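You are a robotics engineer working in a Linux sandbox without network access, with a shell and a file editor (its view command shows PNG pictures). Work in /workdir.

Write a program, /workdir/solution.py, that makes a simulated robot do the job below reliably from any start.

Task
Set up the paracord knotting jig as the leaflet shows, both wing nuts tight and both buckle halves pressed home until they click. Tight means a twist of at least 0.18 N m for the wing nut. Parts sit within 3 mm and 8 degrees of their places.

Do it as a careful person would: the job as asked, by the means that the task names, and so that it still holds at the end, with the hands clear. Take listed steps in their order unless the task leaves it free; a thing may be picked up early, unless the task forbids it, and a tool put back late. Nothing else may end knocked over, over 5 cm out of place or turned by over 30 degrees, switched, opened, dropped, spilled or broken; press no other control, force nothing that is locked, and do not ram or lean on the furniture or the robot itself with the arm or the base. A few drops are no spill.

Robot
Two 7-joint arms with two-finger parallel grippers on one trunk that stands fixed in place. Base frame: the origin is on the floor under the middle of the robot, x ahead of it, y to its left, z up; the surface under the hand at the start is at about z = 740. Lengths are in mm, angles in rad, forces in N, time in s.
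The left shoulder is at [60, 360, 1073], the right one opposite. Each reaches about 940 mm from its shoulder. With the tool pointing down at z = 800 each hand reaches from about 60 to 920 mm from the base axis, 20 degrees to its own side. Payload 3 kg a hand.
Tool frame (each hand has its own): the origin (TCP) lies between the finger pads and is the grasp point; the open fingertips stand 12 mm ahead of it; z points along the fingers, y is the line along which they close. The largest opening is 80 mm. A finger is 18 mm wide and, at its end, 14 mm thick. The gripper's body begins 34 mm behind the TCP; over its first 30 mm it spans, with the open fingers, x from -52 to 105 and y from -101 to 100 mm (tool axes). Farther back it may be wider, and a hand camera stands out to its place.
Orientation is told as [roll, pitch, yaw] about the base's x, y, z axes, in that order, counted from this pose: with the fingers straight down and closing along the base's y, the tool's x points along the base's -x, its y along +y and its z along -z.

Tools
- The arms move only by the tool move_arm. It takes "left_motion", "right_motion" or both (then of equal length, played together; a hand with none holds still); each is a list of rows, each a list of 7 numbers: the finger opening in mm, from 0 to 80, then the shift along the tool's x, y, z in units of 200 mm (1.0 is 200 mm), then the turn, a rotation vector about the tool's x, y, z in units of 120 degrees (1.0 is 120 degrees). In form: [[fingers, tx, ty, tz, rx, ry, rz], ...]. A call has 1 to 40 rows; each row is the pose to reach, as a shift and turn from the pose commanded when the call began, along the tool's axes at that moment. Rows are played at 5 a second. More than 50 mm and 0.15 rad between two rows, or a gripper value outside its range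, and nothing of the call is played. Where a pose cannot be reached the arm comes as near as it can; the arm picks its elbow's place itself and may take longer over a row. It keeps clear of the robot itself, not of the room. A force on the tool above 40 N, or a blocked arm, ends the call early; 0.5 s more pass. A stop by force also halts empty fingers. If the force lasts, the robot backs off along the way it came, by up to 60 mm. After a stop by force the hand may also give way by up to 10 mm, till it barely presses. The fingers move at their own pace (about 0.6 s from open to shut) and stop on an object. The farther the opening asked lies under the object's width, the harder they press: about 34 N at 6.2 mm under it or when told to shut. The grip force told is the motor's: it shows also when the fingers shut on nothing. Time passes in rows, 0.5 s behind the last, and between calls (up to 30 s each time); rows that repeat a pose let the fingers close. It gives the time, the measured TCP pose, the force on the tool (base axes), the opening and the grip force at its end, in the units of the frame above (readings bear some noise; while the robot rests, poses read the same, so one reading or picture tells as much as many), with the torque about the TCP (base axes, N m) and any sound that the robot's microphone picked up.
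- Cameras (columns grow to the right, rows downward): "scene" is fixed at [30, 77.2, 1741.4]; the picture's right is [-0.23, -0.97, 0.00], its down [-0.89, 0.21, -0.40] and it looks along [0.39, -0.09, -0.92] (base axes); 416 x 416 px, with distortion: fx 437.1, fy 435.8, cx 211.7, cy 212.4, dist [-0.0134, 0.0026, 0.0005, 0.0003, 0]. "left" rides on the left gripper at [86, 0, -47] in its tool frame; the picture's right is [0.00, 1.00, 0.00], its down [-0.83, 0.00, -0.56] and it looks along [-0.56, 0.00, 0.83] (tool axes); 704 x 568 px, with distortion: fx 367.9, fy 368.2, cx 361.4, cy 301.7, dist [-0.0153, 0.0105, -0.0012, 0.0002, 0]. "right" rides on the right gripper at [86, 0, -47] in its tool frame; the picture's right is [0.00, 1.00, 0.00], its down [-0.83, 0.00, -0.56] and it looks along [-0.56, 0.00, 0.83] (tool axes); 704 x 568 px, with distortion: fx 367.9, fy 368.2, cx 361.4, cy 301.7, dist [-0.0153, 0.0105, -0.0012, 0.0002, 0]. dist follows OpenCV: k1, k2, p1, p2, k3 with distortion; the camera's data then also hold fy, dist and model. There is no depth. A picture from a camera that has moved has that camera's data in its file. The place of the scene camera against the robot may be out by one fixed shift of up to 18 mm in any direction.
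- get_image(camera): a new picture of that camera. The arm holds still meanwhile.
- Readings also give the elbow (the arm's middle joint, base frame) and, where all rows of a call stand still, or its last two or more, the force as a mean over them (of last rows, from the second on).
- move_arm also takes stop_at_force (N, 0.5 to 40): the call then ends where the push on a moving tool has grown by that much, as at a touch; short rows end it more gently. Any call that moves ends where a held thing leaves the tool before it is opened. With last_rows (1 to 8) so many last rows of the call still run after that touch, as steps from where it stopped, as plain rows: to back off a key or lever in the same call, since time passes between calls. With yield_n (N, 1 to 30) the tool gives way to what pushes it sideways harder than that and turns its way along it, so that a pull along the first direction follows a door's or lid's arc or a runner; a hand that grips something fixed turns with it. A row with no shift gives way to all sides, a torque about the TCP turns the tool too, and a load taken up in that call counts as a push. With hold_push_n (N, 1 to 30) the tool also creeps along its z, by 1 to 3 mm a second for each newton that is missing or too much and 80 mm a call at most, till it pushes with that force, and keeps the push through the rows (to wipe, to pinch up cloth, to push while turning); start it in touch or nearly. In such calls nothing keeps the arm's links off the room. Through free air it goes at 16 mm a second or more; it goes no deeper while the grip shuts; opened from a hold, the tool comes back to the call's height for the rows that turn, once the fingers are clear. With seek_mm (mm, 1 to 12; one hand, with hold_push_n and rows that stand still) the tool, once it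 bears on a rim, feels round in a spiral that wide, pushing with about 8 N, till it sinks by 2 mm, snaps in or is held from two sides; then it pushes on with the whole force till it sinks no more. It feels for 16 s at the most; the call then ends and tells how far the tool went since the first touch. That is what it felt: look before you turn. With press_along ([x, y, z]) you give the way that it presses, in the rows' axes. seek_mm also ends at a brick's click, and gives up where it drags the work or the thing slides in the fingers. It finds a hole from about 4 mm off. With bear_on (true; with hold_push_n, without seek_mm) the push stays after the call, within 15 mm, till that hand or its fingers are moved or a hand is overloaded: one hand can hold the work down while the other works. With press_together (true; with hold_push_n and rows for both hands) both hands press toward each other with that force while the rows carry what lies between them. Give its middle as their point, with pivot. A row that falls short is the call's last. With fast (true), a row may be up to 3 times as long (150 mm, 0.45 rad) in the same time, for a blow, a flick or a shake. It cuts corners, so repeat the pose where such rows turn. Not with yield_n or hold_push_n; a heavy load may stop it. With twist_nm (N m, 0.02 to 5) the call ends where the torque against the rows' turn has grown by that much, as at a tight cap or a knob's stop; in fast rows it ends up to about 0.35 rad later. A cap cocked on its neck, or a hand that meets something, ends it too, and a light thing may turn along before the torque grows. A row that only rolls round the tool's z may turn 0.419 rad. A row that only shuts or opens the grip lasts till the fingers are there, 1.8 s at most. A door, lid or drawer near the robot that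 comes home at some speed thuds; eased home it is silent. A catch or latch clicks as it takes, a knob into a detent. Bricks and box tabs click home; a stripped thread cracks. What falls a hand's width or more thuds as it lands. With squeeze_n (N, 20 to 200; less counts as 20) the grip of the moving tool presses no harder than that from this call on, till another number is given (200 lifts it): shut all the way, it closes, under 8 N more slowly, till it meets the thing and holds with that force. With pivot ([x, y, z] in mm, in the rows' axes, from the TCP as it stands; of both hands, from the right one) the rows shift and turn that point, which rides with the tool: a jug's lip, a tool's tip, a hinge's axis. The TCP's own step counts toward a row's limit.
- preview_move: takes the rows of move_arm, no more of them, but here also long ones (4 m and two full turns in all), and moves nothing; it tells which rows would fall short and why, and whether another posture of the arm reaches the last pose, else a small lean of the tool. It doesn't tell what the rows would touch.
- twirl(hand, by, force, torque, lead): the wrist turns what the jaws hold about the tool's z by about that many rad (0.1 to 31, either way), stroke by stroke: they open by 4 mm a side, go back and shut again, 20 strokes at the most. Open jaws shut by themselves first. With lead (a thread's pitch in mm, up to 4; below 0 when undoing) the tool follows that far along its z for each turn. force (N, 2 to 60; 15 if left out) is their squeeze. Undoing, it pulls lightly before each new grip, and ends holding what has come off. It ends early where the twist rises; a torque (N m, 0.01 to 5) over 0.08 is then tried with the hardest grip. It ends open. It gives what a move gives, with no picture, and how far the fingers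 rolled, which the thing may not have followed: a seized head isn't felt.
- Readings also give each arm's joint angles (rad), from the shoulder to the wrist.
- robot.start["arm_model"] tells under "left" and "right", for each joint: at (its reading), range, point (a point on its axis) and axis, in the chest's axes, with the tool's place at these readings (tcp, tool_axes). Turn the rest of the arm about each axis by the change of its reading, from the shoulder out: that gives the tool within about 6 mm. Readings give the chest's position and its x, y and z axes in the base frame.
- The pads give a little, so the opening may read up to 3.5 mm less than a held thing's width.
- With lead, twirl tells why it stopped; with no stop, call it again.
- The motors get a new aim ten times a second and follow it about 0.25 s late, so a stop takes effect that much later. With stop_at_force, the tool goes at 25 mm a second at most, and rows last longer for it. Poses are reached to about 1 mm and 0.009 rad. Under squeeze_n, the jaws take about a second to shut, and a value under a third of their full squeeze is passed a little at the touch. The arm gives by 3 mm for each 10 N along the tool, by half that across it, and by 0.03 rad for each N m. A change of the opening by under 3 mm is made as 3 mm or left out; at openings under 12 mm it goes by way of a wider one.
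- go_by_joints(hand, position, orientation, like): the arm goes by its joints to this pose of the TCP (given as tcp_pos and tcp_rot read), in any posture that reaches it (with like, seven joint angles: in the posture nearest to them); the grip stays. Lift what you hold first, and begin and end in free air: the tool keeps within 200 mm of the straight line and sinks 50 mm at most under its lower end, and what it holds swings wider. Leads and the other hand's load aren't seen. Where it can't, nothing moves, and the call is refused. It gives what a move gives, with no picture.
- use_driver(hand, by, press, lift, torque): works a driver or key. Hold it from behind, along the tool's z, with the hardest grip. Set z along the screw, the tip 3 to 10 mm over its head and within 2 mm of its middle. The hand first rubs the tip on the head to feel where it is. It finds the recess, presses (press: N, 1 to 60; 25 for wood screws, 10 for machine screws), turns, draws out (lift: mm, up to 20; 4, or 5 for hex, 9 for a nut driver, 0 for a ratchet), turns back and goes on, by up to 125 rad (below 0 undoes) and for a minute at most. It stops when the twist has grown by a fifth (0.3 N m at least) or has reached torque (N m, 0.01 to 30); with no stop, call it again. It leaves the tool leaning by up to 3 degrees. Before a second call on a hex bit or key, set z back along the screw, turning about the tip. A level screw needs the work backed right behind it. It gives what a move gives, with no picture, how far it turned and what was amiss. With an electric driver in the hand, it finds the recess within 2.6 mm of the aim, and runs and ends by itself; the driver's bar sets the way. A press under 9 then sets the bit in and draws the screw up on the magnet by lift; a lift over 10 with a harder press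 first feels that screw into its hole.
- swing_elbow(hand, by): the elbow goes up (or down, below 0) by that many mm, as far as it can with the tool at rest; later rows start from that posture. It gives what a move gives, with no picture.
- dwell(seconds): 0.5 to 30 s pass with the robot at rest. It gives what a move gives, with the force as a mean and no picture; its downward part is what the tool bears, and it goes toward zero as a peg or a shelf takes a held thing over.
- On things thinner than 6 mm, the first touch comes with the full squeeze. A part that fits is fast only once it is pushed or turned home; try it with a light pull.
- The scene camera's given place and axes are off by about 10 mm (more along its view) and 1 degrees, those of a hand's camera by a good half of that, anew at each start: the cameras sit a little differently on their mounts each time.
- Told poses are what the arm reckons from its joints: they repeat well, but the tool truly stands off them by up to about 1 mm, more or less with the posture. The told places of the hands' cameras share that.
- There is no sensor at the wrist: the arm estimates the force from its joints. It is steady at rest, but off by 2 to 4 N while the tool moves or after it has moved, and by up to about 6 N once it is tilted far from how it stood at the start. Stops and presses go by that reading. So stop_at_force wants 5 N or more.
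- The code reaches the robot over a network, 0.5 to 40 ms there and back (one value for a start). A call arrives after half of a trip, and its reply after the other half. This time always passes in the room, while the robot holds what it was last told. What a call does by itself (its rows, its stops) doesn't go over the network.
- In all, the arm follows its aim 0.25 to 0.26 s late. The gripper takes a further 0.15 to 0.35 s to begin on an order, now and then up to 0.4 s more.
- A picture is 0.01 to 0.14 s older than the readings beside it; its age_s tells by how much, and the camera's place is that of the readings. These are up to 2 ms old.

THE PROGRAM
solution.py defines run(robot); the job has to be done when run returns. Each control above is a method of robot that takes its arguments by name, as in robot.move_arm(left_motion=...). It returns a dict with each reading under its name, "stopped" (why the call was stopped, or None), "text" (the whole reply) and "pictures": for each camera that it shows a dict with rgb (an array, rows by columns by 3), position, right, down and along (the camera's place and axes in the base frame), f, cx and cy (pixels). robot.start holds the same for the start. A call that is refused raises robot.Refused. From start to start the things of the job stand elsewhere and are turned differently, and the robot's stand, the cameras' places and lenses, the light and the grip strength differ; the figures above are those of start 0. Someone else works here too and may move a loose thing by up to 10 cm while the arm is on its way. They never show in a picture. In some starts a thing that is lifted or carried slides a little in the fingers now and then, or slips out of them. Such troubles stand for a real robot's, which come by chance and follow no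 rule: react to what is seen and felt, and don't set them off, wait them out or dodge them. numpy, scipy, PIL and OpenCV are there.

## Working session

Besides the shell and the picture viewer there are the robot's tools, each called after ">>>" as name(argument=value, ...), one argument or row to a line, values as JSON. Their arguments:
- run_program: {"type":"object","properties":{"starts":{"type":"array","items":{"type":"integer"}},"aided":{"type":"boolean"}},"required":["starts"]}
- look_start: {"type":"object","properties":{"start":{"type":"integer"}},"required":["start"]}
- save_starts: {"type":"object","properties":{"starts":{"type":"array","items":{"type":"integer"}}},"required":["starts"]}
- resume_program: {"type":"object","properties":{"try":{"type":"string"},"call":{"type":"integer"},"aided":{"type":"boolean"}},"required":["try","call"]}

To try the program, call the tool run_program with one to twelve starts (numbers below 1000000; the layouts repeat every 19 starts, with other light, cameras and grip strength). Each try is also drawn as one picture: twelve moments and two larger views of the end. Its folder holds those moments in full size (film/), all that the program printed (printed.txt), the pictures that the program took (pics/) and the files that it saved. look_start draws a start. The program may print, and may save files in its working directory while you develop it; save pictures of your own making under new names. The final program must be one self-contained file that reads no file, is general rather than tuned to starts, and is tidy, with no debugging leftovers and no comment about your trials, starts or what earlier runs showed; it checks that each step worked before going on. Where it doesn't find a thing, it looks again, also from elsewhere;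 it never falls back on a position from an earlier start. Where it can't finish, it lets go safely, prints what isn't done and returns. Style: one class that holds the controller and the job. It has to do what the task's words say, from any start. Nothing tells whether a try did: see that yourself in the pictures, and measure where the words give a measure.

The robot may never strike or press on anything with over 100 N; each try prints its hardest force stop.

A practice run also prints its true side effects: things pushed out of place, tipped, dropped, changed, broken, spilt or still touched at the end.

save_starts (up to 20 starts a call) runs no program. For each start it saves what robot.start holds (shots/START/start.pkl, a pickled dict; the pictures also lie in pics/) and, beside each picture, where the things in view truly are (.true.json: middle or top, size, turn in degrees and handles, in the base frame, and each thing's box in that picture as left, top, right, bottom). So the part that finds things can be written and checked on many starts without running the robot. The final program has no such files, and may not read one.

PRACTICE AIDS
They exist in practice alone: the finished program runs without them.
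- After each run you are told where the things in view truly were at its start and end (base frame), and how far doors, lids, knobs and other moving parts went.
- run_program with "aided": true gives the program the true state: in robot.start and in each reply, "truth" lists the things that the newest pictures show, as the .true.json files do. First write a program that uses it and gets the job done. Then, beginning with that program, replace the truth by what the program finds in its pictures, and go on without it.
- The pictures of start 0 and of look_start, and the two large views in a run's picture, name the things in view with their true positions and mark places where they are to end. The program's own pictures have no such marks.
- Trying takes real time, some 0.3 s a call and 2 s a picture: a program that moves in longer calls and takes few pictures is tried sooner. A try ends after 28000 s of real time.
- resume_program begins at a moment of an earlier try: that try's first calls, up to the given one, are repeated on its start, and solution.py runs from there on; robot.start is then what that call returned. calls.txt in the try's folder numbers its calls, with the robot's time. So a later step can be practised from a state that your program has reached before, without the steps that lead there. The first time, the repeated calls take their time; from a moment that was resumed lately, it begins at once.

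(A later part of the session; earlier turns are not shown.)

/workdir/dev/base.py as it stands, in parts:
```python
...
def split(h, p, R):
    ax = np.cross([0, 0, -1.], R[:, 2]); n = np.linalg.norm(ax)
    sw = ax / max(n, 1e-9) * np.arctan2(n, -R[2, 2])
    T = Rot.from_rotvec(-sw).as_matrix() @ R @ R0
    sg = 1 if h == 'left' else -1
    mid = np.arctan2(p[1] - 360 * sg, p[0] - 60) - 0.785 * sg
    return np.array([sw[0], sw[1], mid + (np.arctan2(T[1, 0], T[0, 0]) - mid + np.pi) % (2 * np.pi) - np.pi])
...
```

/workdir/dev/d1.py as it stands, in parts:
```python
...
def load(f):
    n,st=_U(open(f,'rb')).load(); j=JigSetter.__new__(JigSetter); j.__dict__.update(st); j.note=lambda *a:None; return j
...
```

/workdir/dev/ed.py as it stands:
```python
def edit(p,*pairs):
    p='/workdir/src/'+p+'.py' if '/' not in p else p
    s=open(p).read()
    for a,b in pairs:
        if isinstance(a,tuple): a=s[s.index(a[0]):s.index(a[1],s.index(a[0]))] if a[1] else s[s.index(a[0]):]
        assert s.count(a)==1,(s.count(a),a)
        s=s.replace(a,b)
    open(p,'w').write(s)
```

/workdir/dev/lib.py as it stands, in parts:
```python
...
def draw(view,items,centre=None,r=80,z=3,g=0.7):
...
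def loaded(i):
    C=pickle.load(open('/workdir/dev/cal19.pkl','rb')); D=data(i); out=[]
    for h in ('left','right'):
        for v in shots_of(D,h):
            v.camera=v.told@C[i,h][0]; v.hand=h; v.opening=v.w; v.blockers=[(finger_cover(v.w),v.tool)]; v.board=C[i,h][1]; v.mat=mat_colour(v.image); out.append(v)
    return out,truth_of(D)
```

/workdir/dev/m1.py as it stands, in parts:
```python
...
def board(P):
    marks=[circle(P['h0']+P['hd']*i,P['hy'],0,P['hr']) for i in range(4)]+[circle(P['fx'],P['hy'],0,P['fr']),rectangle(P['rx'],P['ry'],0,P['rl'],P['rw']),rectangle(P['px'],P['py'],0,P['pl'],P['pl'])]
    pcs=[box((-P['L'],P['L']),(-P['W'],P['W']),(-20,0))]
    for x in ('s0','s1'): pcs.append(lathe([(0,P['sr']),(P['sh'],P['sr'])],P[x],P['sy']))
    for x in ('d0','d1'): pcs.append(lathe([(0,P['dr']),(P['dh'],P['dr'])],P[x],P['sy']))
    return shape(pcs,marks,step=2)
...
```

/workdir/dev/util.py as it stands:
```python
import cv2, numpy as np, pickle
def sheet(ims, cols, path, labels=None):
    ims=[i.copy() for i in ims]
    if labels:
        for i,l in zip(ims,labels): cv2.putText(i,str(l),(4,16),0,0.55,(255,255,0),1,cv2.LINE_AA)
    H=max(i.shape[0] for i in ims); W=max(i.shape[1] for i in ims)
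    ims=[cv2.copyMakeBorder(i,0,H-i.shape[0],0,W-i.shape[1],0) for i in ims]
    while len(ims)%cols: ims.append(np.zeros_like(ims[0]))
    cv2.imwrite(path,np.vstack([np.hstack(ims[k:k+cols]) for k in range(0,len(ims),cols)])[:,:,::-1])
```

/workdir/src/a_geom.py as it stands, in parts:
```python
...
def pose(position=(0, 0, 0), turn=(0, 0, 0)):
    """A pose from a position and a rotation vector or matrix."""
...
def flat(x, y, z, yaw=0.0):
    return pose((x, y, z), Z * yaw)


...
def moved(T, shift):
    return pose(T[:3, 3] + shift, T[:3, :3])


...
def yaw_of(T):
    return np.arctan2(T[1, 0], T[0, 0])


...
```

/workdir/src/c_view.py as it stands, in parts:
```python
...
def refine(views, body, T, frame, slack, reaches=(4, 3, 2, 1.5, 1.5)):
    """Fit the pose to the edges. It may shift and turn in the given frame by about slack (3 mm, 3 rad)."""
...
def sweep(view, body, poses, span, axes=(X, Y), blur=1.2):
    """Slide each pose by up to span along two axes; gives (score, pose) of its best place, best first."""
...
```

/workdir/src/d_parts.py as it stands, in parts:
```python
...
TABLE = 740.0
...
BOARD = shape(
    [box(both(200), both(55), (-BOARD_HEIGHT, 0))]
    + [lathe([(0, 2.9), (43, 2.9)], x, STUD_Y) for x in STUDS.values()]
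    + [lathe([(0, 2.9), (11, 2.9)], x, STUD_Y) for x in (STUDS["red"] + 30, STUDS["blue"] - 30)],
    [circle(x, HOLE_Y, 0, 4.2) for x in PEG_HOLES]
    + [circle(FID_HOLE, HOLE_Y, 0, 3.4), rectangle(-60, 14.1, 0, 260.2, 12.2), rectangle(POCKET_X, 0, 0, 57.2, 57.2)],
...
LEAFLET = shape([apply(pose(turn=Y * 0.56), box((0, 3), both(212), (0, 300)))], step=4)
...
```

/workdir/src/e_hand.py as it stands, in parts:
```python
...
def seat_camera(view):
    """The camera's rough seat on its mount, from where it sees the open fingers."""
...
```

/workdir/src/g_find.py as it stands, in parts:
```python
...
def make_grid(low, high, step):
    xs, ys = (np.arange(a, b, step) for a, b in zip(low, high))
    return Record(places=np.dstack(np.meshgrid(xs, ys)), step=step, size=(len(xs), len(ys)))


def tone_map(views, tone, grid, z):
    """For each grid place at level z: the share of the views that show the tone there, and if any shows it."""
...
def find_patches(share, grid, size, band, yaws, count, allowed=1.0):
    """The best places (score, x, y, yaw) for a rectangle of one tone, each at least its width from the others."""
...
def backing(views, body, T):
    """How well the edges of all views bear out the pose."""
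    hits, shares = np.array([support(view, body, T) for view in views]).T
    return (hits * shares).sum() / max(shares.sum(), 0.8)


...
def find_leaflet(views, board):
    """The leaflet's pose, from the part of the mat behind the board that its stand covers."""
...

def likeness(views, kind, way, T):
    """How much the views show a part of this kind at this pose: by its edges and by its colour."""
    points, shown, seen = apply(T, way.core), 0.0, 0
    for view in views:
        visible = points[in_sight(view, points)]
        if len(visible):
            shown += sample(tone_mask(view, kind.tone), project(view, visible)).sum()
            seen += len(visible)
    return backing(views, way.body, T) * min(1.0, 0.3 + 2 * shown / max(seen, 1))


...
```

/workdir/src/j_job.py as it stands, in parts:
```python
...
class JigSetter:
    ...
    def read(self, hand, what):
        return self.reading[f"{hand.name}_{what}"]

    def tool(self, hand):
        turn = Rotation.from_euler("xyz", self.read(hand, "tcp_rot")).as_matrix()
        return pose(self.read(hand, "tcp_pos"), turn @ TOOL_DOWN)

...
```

```bash
cd /workdir && cat dev/harness.py dev/d1.py dev/p1.py dev/f2.py dev/see.py dev/lib.py; cat dev/x3.py; ls runs | tail -30
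```

```text
# ================================================================ dev harness
import pickle, io, base64, time, traceback
np.set_printoptions(precision=2, suppress=True, linewidth=200)
_IDS = {id(k): ('k', n) for n, k in KINDS.items()}
_IDS.update({id(w): ('w', n, i) for n, k in KINDS.items() for i, w in enumerate(k.rests)})
_IDS.update({id(s): ('s', i) for i, s in enumerate(STEPS)})
class _P(pickle.Pickler):
    def persistent_id(s, o): return _IDS.get(id(o))
class _U(pickle.Unpickler):
    def persistent_load(s, p): return KINDS[p[1]] if p[0] == 'k' else STEPS[p[1]] if p[0] == 's' else KINDS[p[1]].rests[p[2]]
class Proxy:
    def __init__(s, r, n=0): s.r, s.n, s.start, s.Refused, s.truth, s.t = r, n, r.start, r.Refused, None, 0
    def __getattr__(s, name):
        def f(**kw):
            s.n += 1; out = getattr(s.r, name)(**kw); s.t = out.get('time_s', s.t)
            txt = out.get('text', '')
            extra = [l for l in txt.split('\n') if l and 'joints allow' not in l and not l.startswith(('time_s', 'left_', 'right_', 'chest')) and name != 'get_image']
            if extra and 'FORCE' not in ''.join(extra).replace('the force on the tool changed by as much as was asked','FORCE'): print(f'   [{s.n} {name}]', ' / '.join(extra).replace('the force on the tool changed by as much as was asked','FORCE').split('; the commanded')[0][:260])
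            if out.get('truth') is not None: s.truth = out['truth']
            return out
        return f
KNOWN = ('text', 'stopped', 'time_s', 'pictures', 'truth')
class Dev(JigSetter):
    def __init__(s, robot):
        s.notes = []
        if CFG.get('resume'):
            n, st = _U(io.BytesIO(base64.b64decode(CFG['resume']))).load(); s.__dict__.update(st); s.robot = Proxy(robot, n)
        else: super().__init__(Proxy(robot))
    def checkpoint(s):
        b = io.BytesIO(); _P(b).dump((s.robot.n, {k: v for k, v in s.__dict__.items() if k not in ('robot', 'notes')}))
        open(f'ck{s.robot.n}.pkl', 'wb').write(b.getvalue()); s.save()
    def save(s):
        with open('notes.pkl', 'wb') as f: _P(f).dump(s.notes)
    def look(s, hand):
        v = super().look(hand); v.call = s.robot.n; v.hand = hand.name
        s.notes.append(('view', v.call, hand.name, v.tool, v.told, v.camera, v.opening, s.robot.truth)); return v
    def say(s, *a): print(f'{s.robot.n:4d} {s.robot.t:6.1f}', *a, flush=True)
    def note(s, tag, *a):
        if tag in ('load', 'base', 'check', 'board'):
            if tag == 'load' or a[0] < 0.5 or norm(a[1][:3, 3]) > (2.5 if tag == 'board' else 0.7): s.say(tag, round(a[0], 2), a[1][:3, 3], np.degrees(turn_of(a[1])).round(1), *[round(x, 1) for x in a[2:] if isinstance(x, float)])
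        elif tag == 'plan':
            p = a[0]
            if p.cost < np.inf: s.say('plan', p.part.kind.name, p.part.pose[:3, 3].round(), p.hand.name, 'cost %.2f lean %.2f' % (p.cost, p.grip.lean), 'yaw %.2f' % attitude(p.hand.side, p.part.pose @ p.turn @ p.grip.pose)[0][2])
            else: s.say('no plan')
        else: s.say(tag, *[np.round(x, 2) if isinstance(x, (float, np.ndarray, np.floating)) else x for x in a])
    def gauge_base(s, view, step):
        T = super().gauge_base(view, step); hand = s.hands[view.hand == 'right']
        s.notes.append(('fit', view.call, [(hand.held.kind.name, view.tool @ hand.held.pose)] if hand.held else [])); s.notes[-1][2].append((step.base, T)); return T
    def state(s, hand, tag=''):
        s.say(tag, hand.name, s.tool(hand)[:3, 3], 'F', s.read(hand, 'contact_force'), 'T', s.read(hand, 'wrist_torque'), 'w', s.read(hand, 'gripper_width'), s.read(hand, 'gripper_force'))
def run(robot):
    job = Dev(robot)
    try: experiment(job)
    except Exception: print(traceback.format_exc()[-500:])
    job.save()
exec(open('/workdir/dev/see.py').read().rsplit("\nif __name__",1)[0])
def load(f):
    n,st=_U(open(f,'rb')).load(); j=JigSetter.__new__(JigSetter); j.__dict__.update(st); j.note=lambda *a:None; return j
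def nm(b): return next((k for k,v in {**BODIES,'BOARD':BOARD,'RACK':RACK,'LEAF':LEAFLET,'BENCH':BENCH}.items() if v is b),'hand')
"""offline planner test"""
exec(open('/workdir/dev/lib.py').read())
def job(i):
    sc,ch=pickle.load(open(f'dev/v/F{i}.pkl','rb'))
    j=JigSetter.__new__(JigSetter); j.scene=sc; j.fitted=[]; j.mishaps=[]
    j.hands=[Record(name=n,side=s,held=None,opening=80,aim=tool_pose((320,s*500,1050))) for n,s in (('left',1),('right',-1))]
    j.loose=[Record(kind=KINDS[n],pose=T,way=KINDS[n].rests[w]) for n,s,T,w in ch]; return j
if __name__=='__main__':
  for i in map(int,sys.argv[1:]):
    j=job(i); t0=time.time(); out=[]
    for st in STEPS:
        o=st.kind.name[:3]+':'
        for _ in range(4):
            try: p=j.plan_fetch(st)
            except RuntimeError as e: o+='FAIL '+str(e); j.loose=[q for q in j.loose if q is not next(r for r in j.loose if r.kind is st.kind)]; p=None; break
            o+=f"{p.hand.name[0]}{'n'*int(p.opening-p.grip.width<6)}{'' if p.grip.lean==0 else '%+.0f'%(p.grip.lean*100)}"+('(%.0f)'%p.cost if p.cost>8 else '')
            j.loose=[q for q in j.loose if q is not p.part]
            if p.fitting is None: j.loose.append(p.put.part); o+='>' if p.tilt else '>>'; o+='B'*bool(p.put.part.pose[2,3]>755)
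            else: break
        j.fitted.append(Record(kind=st.kind,pose=j.goal(st)@(p.fitting.turn if p and p.fitting else np.eye(4)))); out.append(o)
    print(i,' '.join(out),round(time.time()-t0),flush=True)
exec(open('dev/f1.py').read().split("if __name__")[0])
NAMES={'red end block':'red block','blue end block':'blue block','nylon collar':'collar','rod block':'rod block','knotting rod':'rod','cord peg':'peg','core ball':'ball','rod spacer':'spacer','lacing fid':'fid','pronged buckle':'orange buckle','socket buckle':'purple buckle','wing nut':'wing nut'}
ORDER=['red block','blue block','rod block','spacer','ball','collar','orange buckle','purple buckle','peg','fid','rod','wing nut']
RL=pickle.load(open('dev/racks.pkl','rb'))
def survey(i):
    vs,tr=scene(i); B=vs[0].board; racks,Lf=RL[i]
    sv=[v for v in vs if v.tag in('over','survey')]
    for v in sv: v.blockers.append((LEAFLET,Lf))
    g=make_grid(B[:2,3]-(300,490),B[:2,3]+(290,470),2)
    M,half=find_mat(sv,make_grid(B[:2,3]-(450,650),B[:2,3]+(450,650),4),740)
    sc=Record(board=B,racks=racks,mat=M,mat_half=half,leaflet=Lf)
    region=inside(M,half+70,g.places)&~inside(Lf@pose((90,0,0)),(90,212),g.places)
    ch=[]
    for n in ORDER: ch+=find_parts(sv,KINDS[n],KINDS[n].count,g,sc,region,ch)
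    return sv,tr,sc,ch
def mid(c): return apply(c.pose@inverse(c.way.pose),(0,0,c.way.size[2]/2))
if __name__=='__main__':
  for i in map(int,sys.argv[1:]):
    t0=time.time(); sv,tr,sc,ch=survey(i); line=[]
    for n in KINDS:
        T=[np.array(t['centre']) for t in tr if NAMES.get(t['name'])==n]; out=[]; mine=[c for c in ch if c.kind.name==n]
        for c in mine:
            d=min([norm(t-mid(c)) for t in T],default=None)
            out.append(f"{int(c.score*100)}{'S' if c.way.seat else '' if c.way.upright else 'L'}{'' if d is None else '' if d<3 else 'x' if d>12 else '~'}")
        line.append(n[:3]+' '+','.join(out)+' MISSING'*(KINDS[n].count-len(mine)))
    print(i,'|'.join(line),round(time.time()-t0),flush=True)
    pickle.dump((sc,[(c.kind.name,c.score,c.pose,[w is c.way for w in c.kind.rests].index(True)) for c in ch]),open(f'dev/v/F{i}.pkl','wb'))
"""see.py run call[:x,y,r] ... : pictures of a run (turned upright), with the fitted outlines"""
exec(open('/workdir/dev/lib.py').read()); CFG={}
exec(open('/workdir/dev/harness.py').read())
def notes(run): return _U(open(glob.glob(f'/workdir/runs/{run}*/notes.pkl')[0],'rb')).load()
def view_of(run,call,N=None):
    N=N or notes(run); n=next(n for n in N if n[0]=='view' and n[1]==call)
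    V=[m[1] for m in N if m[0]=='view' and m[2]==n[2]]; f=sorted(glob.glob(f'/workdir/runs/{run}*/pics/*_{n[2]}.png'),key=lambda f:int(f.split('/')[-1].split('_')[0]))[V.index(call)-len(V)]; J=json.load(open(f[:-3]+'json')); J['rgb']=cv2.imread(f)[:,:,::-1]
    v=make_view(J,n[4]); v.camera=n[5]; v.tool=n[3]; v.opening=n[6]; v.blockers=[(finger_cover(round(n[6])),n[3])]; v.mat=mat_colour(v.image); v.hand=n[2]
    v.fits=[(BOARD if k=='board' else BODIES[k],T) for m in N if m[0]=='fit' and m[1]==call for k,T in m[2]]
    return v
if __name__=='__main__':
    run=sys.argv[1]; N=notes(run); ims=[]
    for a in sys.argv[2:]:
        c,*z=a.split(':'); raw=c.endswith('r'); v=view_of(run,int(c.rstrip('r')),N); it=[] if raw else v.fits
        if z:
            d,r=map(float,z[0].split(',')); im=draw(v,it,apply(v.tool,(0,0,d)),r=r,z=250/r)
        else: im=draw(v,it,None,z=1)
        cv2.putText(im,a,(3,14),0,0.5,(255,255,0)); ims.append(im)
    sheet(ims,min(len(ims),4 if ims[0].shape[1]<600 else 3),'/workdir/dev/v/a.png')
import sys,glob,pickle,json,time
sys.path.insert(0,'/workdir/dev')
from util import sheet
for _f in sorted(glob.glob('/workdir/src/[a-z]_*.py')): exec(compile(open(_f).read(),_f,'exec'))
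np.set_printoptions(precision=2,suppress=True,linewidth=170)
def data(i): return pickle.load(open(glob.glob(f'/workdir/runs/00[789]_start{i}/log.pkl')[0],'rb'))
def tool_of(r,h): return pose(r[h+'_tcp_pos'],Rotation.from_euler('xyz',r[h+'_tcp_rot']).as_matrix()@TOOL_DOWN)
def u8(im,g=0.7): return (255*(np.clip(im,0,255)/255.)**g).astype(np.uint8)
def draw(view,items,centre=None,r=80,z=3,g=0.7):
    if centre is None: c=np.array([352,284]); x0,y0,w,h=0,0,704,568
    else:
        c=project(view,np.array(centre,float)); x0,y0,w,h=int(c[0]-r),int(c[1]-r),2*r,2*r
    M=np.array([[z,0,-x0*z],[0,z,-y0*z]],float)
    im=cv2.warpAffine(u8(view.image,g),M,(int(w*z),int(h*z)),flags=cv2.INTER_CUBIC)
    for k,(b,T) in enumerate(items):
        l=outline(view,b,T)
        if l is None: continue
        for p in l.pixels: cv2.circle(im,tuple((((p-[x0,y0])*z)*8).round().astype(int)),6,[(0,255,255),(255,0,255),(255,255,0)][k%3],-1,cv2.LINE_AA,3)
    return np.ascontiguousarray(im[::-1,::-1])
def top_view(view, frame, half, scale):
    xs, ys = (np.arange(-h, h + scale / 2, scale) for h in half)
    points = apply(frame, np.dstack([*np.meshgrid(xs, ys), np.zeros((len(ys), len(xs)))]))
    return sample(view.image, project(view, points)), points
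def ortho(view,F,half,sc=0.15,tick=5,g=0.6):
    im,_=top_view(view,F,half,sc); im=np.ascontiguousarray(u8(im,g)[::-1]); ov=im.copy()
    for ax in (0,1):
        for t in range(-int(half[ax]//tick)*tick,int(half[ax])+1,tick):
            c=(255,255,0) if t==0 else (0,255,255)
            if ax==0: p=int(round((t+half[0])/sc)); cv2.line(ov,(p,0),(p,9999),c,1); cv2.putText(im,str(t),(p-8,im.shape[0]-3),0,0.33,(255,255,255)) if t%(2*tick)==0 else 0
            else: p=int(round((half[1]-t)/sc)); cv2.line(ov,(0,p),(9999,p),c,1); cv2.putText(im,str(t),(0,p+3),0,0.33,(255,255,255)) if t%(2*tick)==0 else 0
    return cv2.addWeighted(im,0.8,ov,0.2,0)
from scipy.spatial import cKDTree
def icp(P,free,build,reaches=(4,3,2,1.5,1.5),prior={},quiet=False):
    """build(P)->list of (view,body,T); generic parameter fit (dev only)."""
    P=dict(P); P0=dict(P)
    for reach in reaches:
        items=build(P); meas=[]
        for v,b,T in items:
            l=outline(v,b,T)
            if l is None: meas.append(None); continue
            o,s=find_edges(v,l,reach); meas.append((l,o,s))
        J=[]
        for k in free:
            h=0.002 if k.startswith('a') else 0.1
            Q=dict(P); Q[k]+=h; col=[]
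            for (v,b,T),m in zip(build(Q),meas):
                if m is None: continue
                l=m[0]; px=project(v,apply(T,b.points)); 
                # match: same orientation, nearest in 3D
                b3=np.hstack([apply(T,b.points),b.along@T[:3,:3].T*0]); 
                tg=unit(project(v,apply(T,b.points+0.5*b.along))-px)
                key=lambda p,t: np.hstack([p,3*np.column_stack([t[:,0]**2-t[:,1]**2,2*t[:,0]*t[:,1]])])
                d,i=cKDTree(key(b3[:,:3],tg)).query(key(l.points,l.tangent))
                n=tg[i][:,::-1]*[1,-1]; n*=np.sign((n*l.normal).sum(1))[:,None]
                col.append(np.where(d<2,((px[i]-l.pixels)*n).sum(1)/h,0))
            J.append(np.concatenate(col))
        J=np.array(J).T
        o=np.concatenate([m[1] for m in meas if m]); s=np.concatenate([m[2] for m in meas if m]); w=np.concatenate([m[0].weight for m in meas if m])
        sig=np.array([prior.get(k,0.05 if k.startswith('a') else 5.) for k in free]); dr=np.array([P[k]-P0[k] for k in free])
        st=np.zeros(len(free))
        for wd in (2,1.3,1):
            t=w*edge_trust(o-J@st,s,reach*wd); A=J.T*t@J+np.diag(1/sig**2)
            st=np.linalg.solve(A,J.T@(t*o)-dr/sig**2)
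        for k,d in zip(free,st): P[k]+=d
    r=o-J@st; sd=np.sqrt(np.diag(np.linalg.inv(A)))
    if not quiet: print('rms',np.sqrt(np.average(r**2,weights=t)).round(3),'trust',(t.sum()/w.sum()).round(2),' '.join(f'{k}={P[k]:.4f}' if k.startswith('a') else f'{k}={P[k]:.2f}±{e:.2f}' for k,e in zip(free,sd)))
    return P
NOM=pose((86,0,-47),np.array([[0,1,0],[-0.8268,0,-0.5624],[-0.5624,0,0.8268]]).T); NOM=pose(NOM[:3,3],turn_of(NOM))
def shots_of(D,h):
    """views with rigid tool poses (old datasets had unsettled readings)"""
    E=[e for e in D if e[1]==h]; vs=[make_view(e[3],told_pose(e[3])) for e in E]
    off=np.mean([(v.told@inverse(NOM))[:3,3]-e[2][h+'_tcp_pos'] for v,e in zip(vs,E)],0)
    for v,e in zip(vs,E):
        v.told=moved(v.told,-off); v.camera=v.told; v.tool=v.told@inverse(NOM); v.w=e[2][h+'_gripper_width']; v.tag=e[0]
        v.truth=(e[4]['things'] if isinstance(e[4],dict) else e[4]) if len(e)>4 else None
    return vs
def truth_of(D):
    out=[]
    for e in D:
        for t in (e[4]['things'] if isinstance(e[4],dict) else e[4]):
            if not any(o['name']==t['name'] and norm(np.array(o['centre'])-t['centre'])<3 for o in out): out.append(t)
    return out
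def loaded(i):
    C=pickle.load(open('/workdir/dev/cal19.pkl','rb')); D=data(i); out=[]
    for h in ('left','right'):
        for v in shots_of(D,h):
            v.camera=v.told@C[i,h][0]; v.hand=h; v.opening=v.w; v.blockers=[(finger_cover(v.w),v.tool)]; v.board=C[i,h][1]; v.mat=mat_colour(v.image); out.append(v)
    return out,truth_of(D)
def experiment(j):
    h=j.hands[0]; t=j.target; j.state(h)
    for f in (10,15,20,25,30):
        j.play(h,[h.aim]*5,hold_push_n=f); j.state(h,f'{f} short {j.tool(h)[2,3]-t[2,3]:.2f}')
    print(j.reading['text'][:600])
    j.look(h)
    j.play(h,[moved(h.aim,Z*d) for d in (1,2,3,4)],stop_at_force=6); j.state(h,'pull')
    j.release(h,20); j.rise(h,30); j.look(h)
008_start7
008_start8
008_start9
009_start11
009_start12
009_start13
009_start14
009_start15
009_start16
009_start17
009_start18
010_start1
011_start0
012_start0
013_start0
014_start0
015_start0
016_start0
017_start1
018_start1
019_start1
020_start1
021_start1
022_start1
023_start1
024_start1
025_start1
026_start1
027_start1
028_start1
```

View /workdir/start0/pics/000_scene.png

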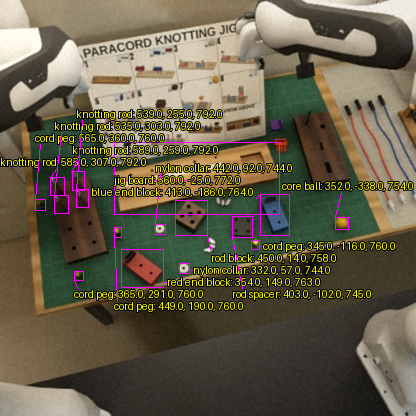

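```bash
cd /workdir && export OMP_NUM_THREADS=1 OPENBLAS_NUM_THREADS=1 && cat > dev/t7.py <<'EOF'
exec(open('/workdir/dev/lib.py').read())
RL=pickle.load(open('dev/racks.pkl','rb'))
def find_leaflet2(views, board):
    grid = make_grid(board[:2, 3] + (40, -400), board[:2, 3] + (300, 400), 3)
    covered = (tone_map(views, "mat", grid, TABLE)[0] < 0.1).astype(np.float32)
    guesses = [flat(x, y, TABLE, yaw) @ pose((-50, 0, 0))
               for _, x, y, yaw in find_patches(covered, grid, (100, 424), 12, np.arange(-10, 11) * 0.02, 3)]
    guesses += [sweep(view, LEAFLET, [guesses[0] @ flat(0, 0, 0, d) for d in np.arange(-4, 5) * 0.02], 70, blur=2.0)[0][1] for view in views[:2]]
    fits = [refine(views, LEAFLET, T, T, [5, 8, 0, 0, 0, 0.02], (8, 6, 4, 3, 2)) for T in guesses]
    return max(fits, key=lambda T: backing(views, LEAFLET, T))
for i in range(19):
    vs,tr=loaded(i); ov=[v for v in vs if v.tag=='over']; B=vs[0].board
    for v in ov: 
        v.opening=80; seat_camera(v)
    t=time.time(); L=find_leaflet(ov,B); L2=find_leaflet2(ov,B); Lt=RL[i][1]
    print(i,len(ov),ov[0].tool[:3,3].round(),(L-Lt)[:2,3].round(),round(backing(ov,LEAFLET,L),2),(L2-Lt)[:2,3].round(),round(backing(ov,LEAFLET,L2),2),round(time.time()-t,1),(Lt-B)[:2,3].round(),round(yaw_of(Lt),2))
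EOF
python dev/t7.py; grep -rh "the commanded" runs/02*/calls.txt runs/02*/printed.txt | head -3; head -30 runs/028_start1/printed.txt
```

```text
0 2 [ 450.  215. 1080.] [ 0. -2.] 0.61 [ 0. -2.] 0.61 1.6 [87.  1.] 0.0
1 2 [ 450.  215. 1080.] [-35.   4.] 0.12 [-11.   1.] 0.62 1.6 [ 74. -10.] -0.0
2 2 [ 450.  214. 1080.] [-0. -4.] 0.47 [-15.  -3.] 0.56 1.7 [ 80. -15.] 0.03
3 2 [ 450.  214. 1080.] [ 0. -3.] 0.41 [ 0. -3.] 0.41 1.1 [87. -1.] -0.0
4 2 [ 451.  215. 1080.] [ 0. -1.] 0.58 [ 0. -1.] 0.58 1.2 [80. 70.] 0.02
5 2 [ 450.  215. 1080.] [-1. -1.] 0.63 [-1. -1.] 0.63 1.2 [81. 27.] -0.01
6 2 [ 450.  215. 1080.] [-41.   3.] 0.22 [1. 1.] 0.37 1.0 [78.  1.] 0.02
7 2 [ 450.  215. 1080.] [-2. -4.] 0.76 [-2. -4.] 0.76 1.2 [86.  0.] -0.0
8 2 [ 450.  215. 1080.] [0. 3.] 0.49 [0. 3.] 0.49 1.6 [85. 44.] 0.01
9 2 [ 450.  215. 1079.] [-0. -1.] 0.68 [-0. -1.] 0.68 1.5 [ 78. -17.] -0.01
10 2 [ 449.  215. 1080.] [-1. -2.] 0.37 [-1. -2.] 0.37 1.4 [ 88. -54.] -0.02
11 2 [ 450.  215. 1080.] [-0.  1.] 0.4 [-16.  -2.] 0.46 1.2 [82.  2.] 0.01
12 2 [ 450.  215. 1080.] [-37.   3.] 0.19 [-12.  -1.] 0.41 1.4 [79.  6.] 0.01
13 2 [ 450.  215. 1080.] [-0. -3.] 0.57 [-0. -3.] 0.57 1.6 [ 87. -20.] 0.0
14 2 [ 450.  215. 1080.] [-2. -1.] 0.47 [-2. -1.] 0.47 1.3 [99. 16.] 0.03
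15 2 [ 450.  215. 1080.] [-0.  3.] 0.59 [-0.  3.] 0.59 1.2 [98. 57.] -0.01
16 2 [ 450.  214. 1080.] [-54.  -5.] 0.25 [-2. -4.] 0.4 1.3 [87.  1.] -0.0
17 2 [ 450.  215. 1080.] [-1. -2.] 0.74 [-1. -2.] 0.74 1.2 [89. 11.] -0.0
18 2 [ 450.  215. 1080.] [-2. -1.] 0.55 [-2. -1.] 0.55 1.1 [84. -8.] -0.04
RuntimeError: the left hand did not get there: stopped in row 11 (left hand): the force on the tool passed its limit at 42 N (the readings are from after the stop); the commanded pose is now the measured one
 365    0.0  left [501.6 250.9 823.2] F [-0.5, 0.1, -0.1] T [-0.03, 0.13, -0.08] w 9.9 41.1
   [366 move_arm] stops so far: 1, the hardest at 40 N
 366  773.3 10 short 2.39 left [501.4 250.9 823.4] F [-2.6, 0.0, 8.2] T [-0.07, 0.11, -0.04] w 9.6 40.9
   [367 move_arm] heard: snap / stops so far: 1, the hardest at 40 N
 367  774.8 15 short 1.59 left [501.3 251.2 822.6] F [-4.0, 1.3, 13.5] T [-0.15, 0.26, -0.04] w 9.6 41.0
   [368 move_arm] stops so far: 1, the hardest at 40 N
 368  776.4 20 short 1.59 left [501.3 251.2 822.6] F [-5.8, 2.1, 18.9] T [-0.15, 0.28, -0.04] w 9.6 41.1
   [369 move_arm] stops so far: 1, the hardest at 40 N
 369  777.9 25 short 1.49 left [501.3 251.2 822.5] F [-7.2, 2.6, 24.0] T [-0.15, 0.27, -0.04] w 9.6 40.4
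   [370 move_arm] stops so far: 1, the hardest at 40 N
 370  779.4 30 short 1.49 left [501.3 251.2 822.5] F [-9.0, 3.3, 30.0] T [-0.15, 0.28, -0.03] w 9.6 41.0
time_s: 779.4
left_tcp_pos: [501.3, 251.2, 822.5]
left_tcp_rot: [-0.002, -0.012, -0.028]
left_contact_force: [-9.0, 3.3, 30.0]
left_mean force: [-8.93, 3.28, 29.47]
left_wrist_torque: [-0.15, 0.28, -0.03]
left_gripper_width: 9.6
left_gripper_force: 41.0
left_joint angles: [0.749, 0.272, -0.45, 2.541, 0.333, 0.361, -0.026]
left_elbow: [198.9, 280.0, 1357.0]
right_tcp_pos: [319.0, -500.2, 1050.1]
right_tcp_rot: [-0.002, 0.002, 0.002]
right_contact_force: [-0.2, 0.6, 0.9]
right_mean force: [-0.27, 0.63, 0.93]
right_wrist_torque: [-0.13, -0.07, 0.08]
right_gripper_width: 44.2
right_gripper_force: 
   [372 move_arm] stops so far: 1, the hardest at 40 N
 372  780.9 pull left [501.3 251.2 822.5] F [-5.8, 2.3, 18.7] T [-0.18, 0.21, -0.03] w 9.6 41.2
```

```bash
cd /workdir && export OMP_NUM_THREADS=1 OPENBLAS_NUM_THREADS=1 && cat > dev/t8.py <<'EOF'
exec(open('/workdir/dev/t7.py').read().split('for i in range(19)')[0])
ims=[]
for i in (2,12):
    vs,tr=loaded(i); ov=[v for v in vs if v.tag=='over']; B=vs[0].board
    L2=find_leaflet2(ov,B); Lt=RL[i][1]
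    for v in ov: ims.append(draw(v,[(LEAFLET,Lt),(LEAFLET,L2)],None,z=1))
sheet(ims,2,'dev/v/a.png')
EOF
python dev/t8.py
```

```text
(no output)
```

View /workdir/dev/v/a.png

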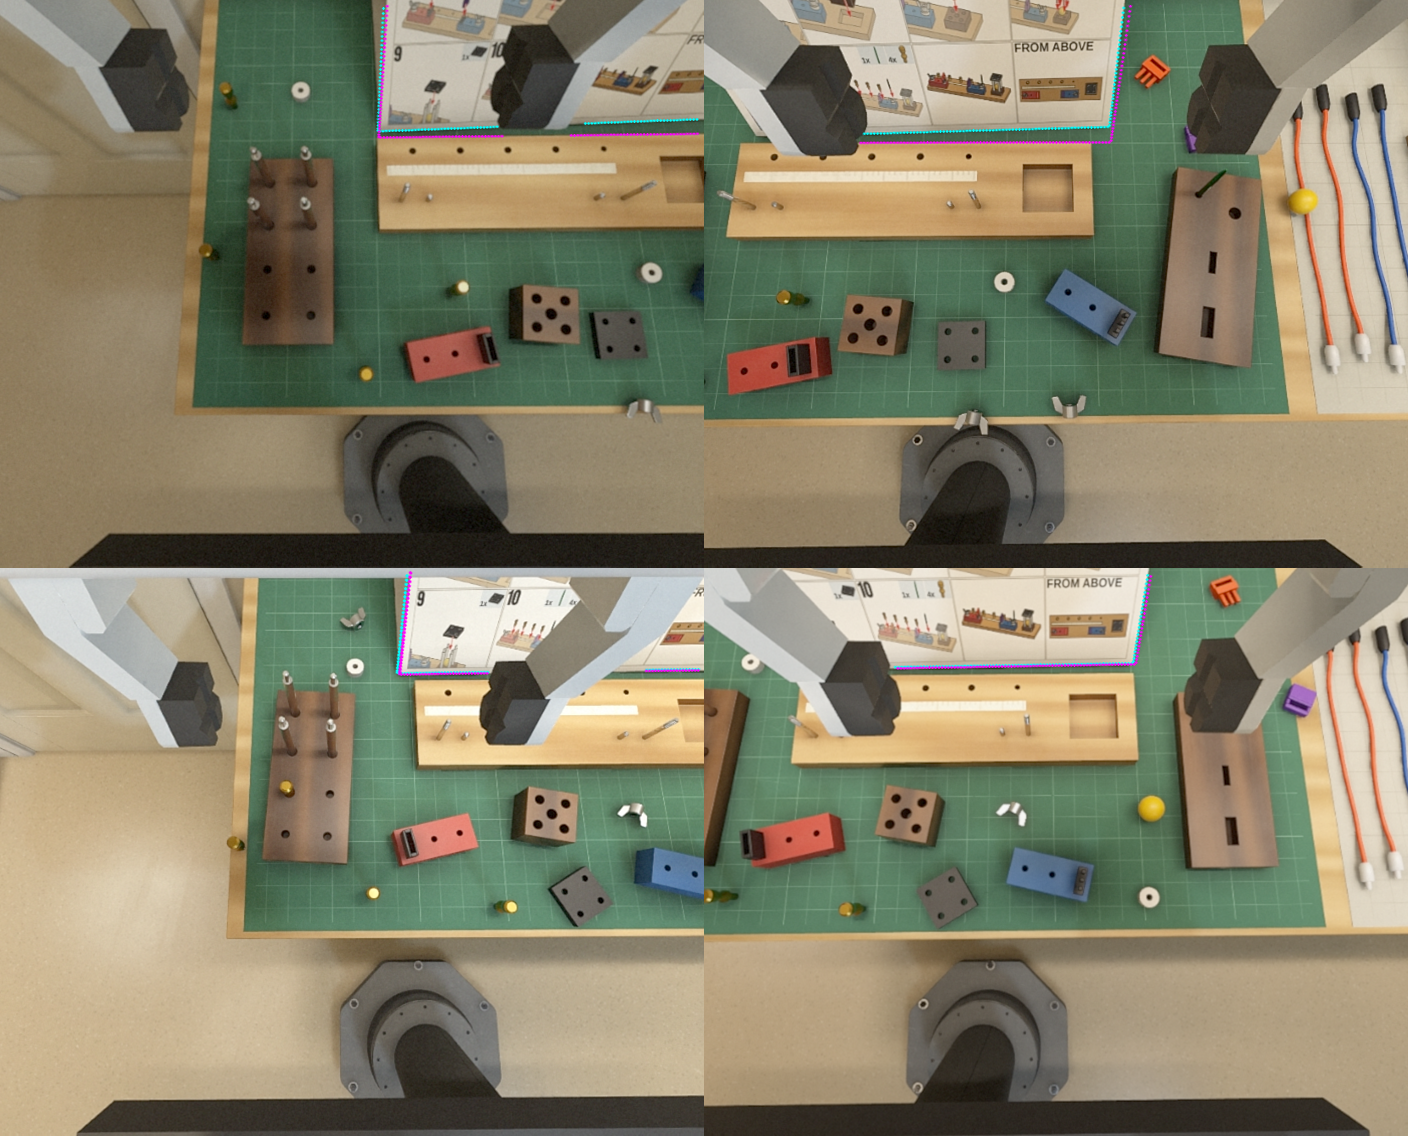

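```bash
cd /workdir && export OMP_NUM_THREADS=1 OPENBLAS_NUM_THREADS=1 && python - <<'EOF'
exec(open('dev/ed.py').read())
edit('g_find',
(('    fits = [refine(views, LEAFLET, T, T, [5, 8','def likeness'),'''    views = [Record(**{**vars(view), "blockers": view.blockers + [(BOARD, moved(board, 3 * X))]}) for view in views]
    tries = [guesses[0] @ flat(0, 0, 0, angle) for angle in np.arange(-4, 5) * 0.02]
    guesses += [T for view in views[:2] for _, T in sweep(view, LEAFLET, tries, 70, blur=2.0)[:1]]
    fits = [refine(views, LEAFLET, T, T, [5, 8, 0, 0, 0, 0.02], (8, 6, 4, 3, 2)) for T in guesses]
    return max(fits, key=lambda T: backing(views, LEAFLET, T))


'''))
EOF
cat > dev/t7.py <<'EOF'
exec(open('/workdir/dev/lib.py').read())
RL=pickle.load(open('dev/racks.pkl','rb'))
for i in range(19):
    vs,tr=loaded(i); ov=[v for v in vs if v.tag=='over']; B=vs[0].board; sv=[v for v in vs if v.tag in('over','survey')]
    L2=find_leaflet(sv,B); b2=backing(sv,LEAFLET,L2)
    for v in ov: 
        v.opening=80; seat_camera(v)
    t=time.time(); L=find_leaflet(ov,B);  Lt=RL[i][1]
    print(i,(L-Lt)[:2,3].round(),round(backing(ov,LEAFLET,L),2),(L2-Lt)[:2,3].round(),round(b2,2),round(time.time()-t,1))
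EOF
python dev/t7.py
```

```text
0 [ 0. -2.] 0.61 [-0. -3.] 0.6 0.6
1 [-1. -2.] 0.69 [-1.  0.] 0.57 0.7
2 [-0.  1.] 0.49 [-0. -1.] 0.56 0.6
3 [ 0. -3.] 0.41 [-1. -3.] 0.6 0.6
4 [ 0. -1.] 0.58 [ 0. -3.] 0.62 0.6
5 [-1. -1.] 0.63 [-1. -1.] 0.7 0.6
6 [1. 1.] 0.36 [-2. -7.] 0.55 0.5
7 [-2. -4.] 0.76 [-1. -2.] 0.61 0.6
8 [0. 3.] 0.49 [-0.  3.] 0.58 0.6
9 [-0. -1.] 0.68 [-0. -0.] 0.65 0.7
10 [-1. -2.] 0.37 [-1.  0.] 0.54 0.6
11 [-0.  1.] 0.4 [-1. -3.] 0.55 0.6
12 [-2. -2.] 0.44 [-1. -3.] 0.45 0.6
13 [-0. -3.] 0.57 [-1.  0.] 0.63 0.6
14 [-2. -1.] 0.47 [-2. -1.] 0.5 0.6
15 [-0.  3.] 0.59 [-0.  3.] 0.68 0.7
16 [-2. -4.] 0.4 [-2.  4.] 0.52 0.5
17 [-1. -2.] 0.74 [-1. -3.] 0.69 0.7
18 [-2. -1.] 0.55 [-1.  1.] 0.49 0.9
```

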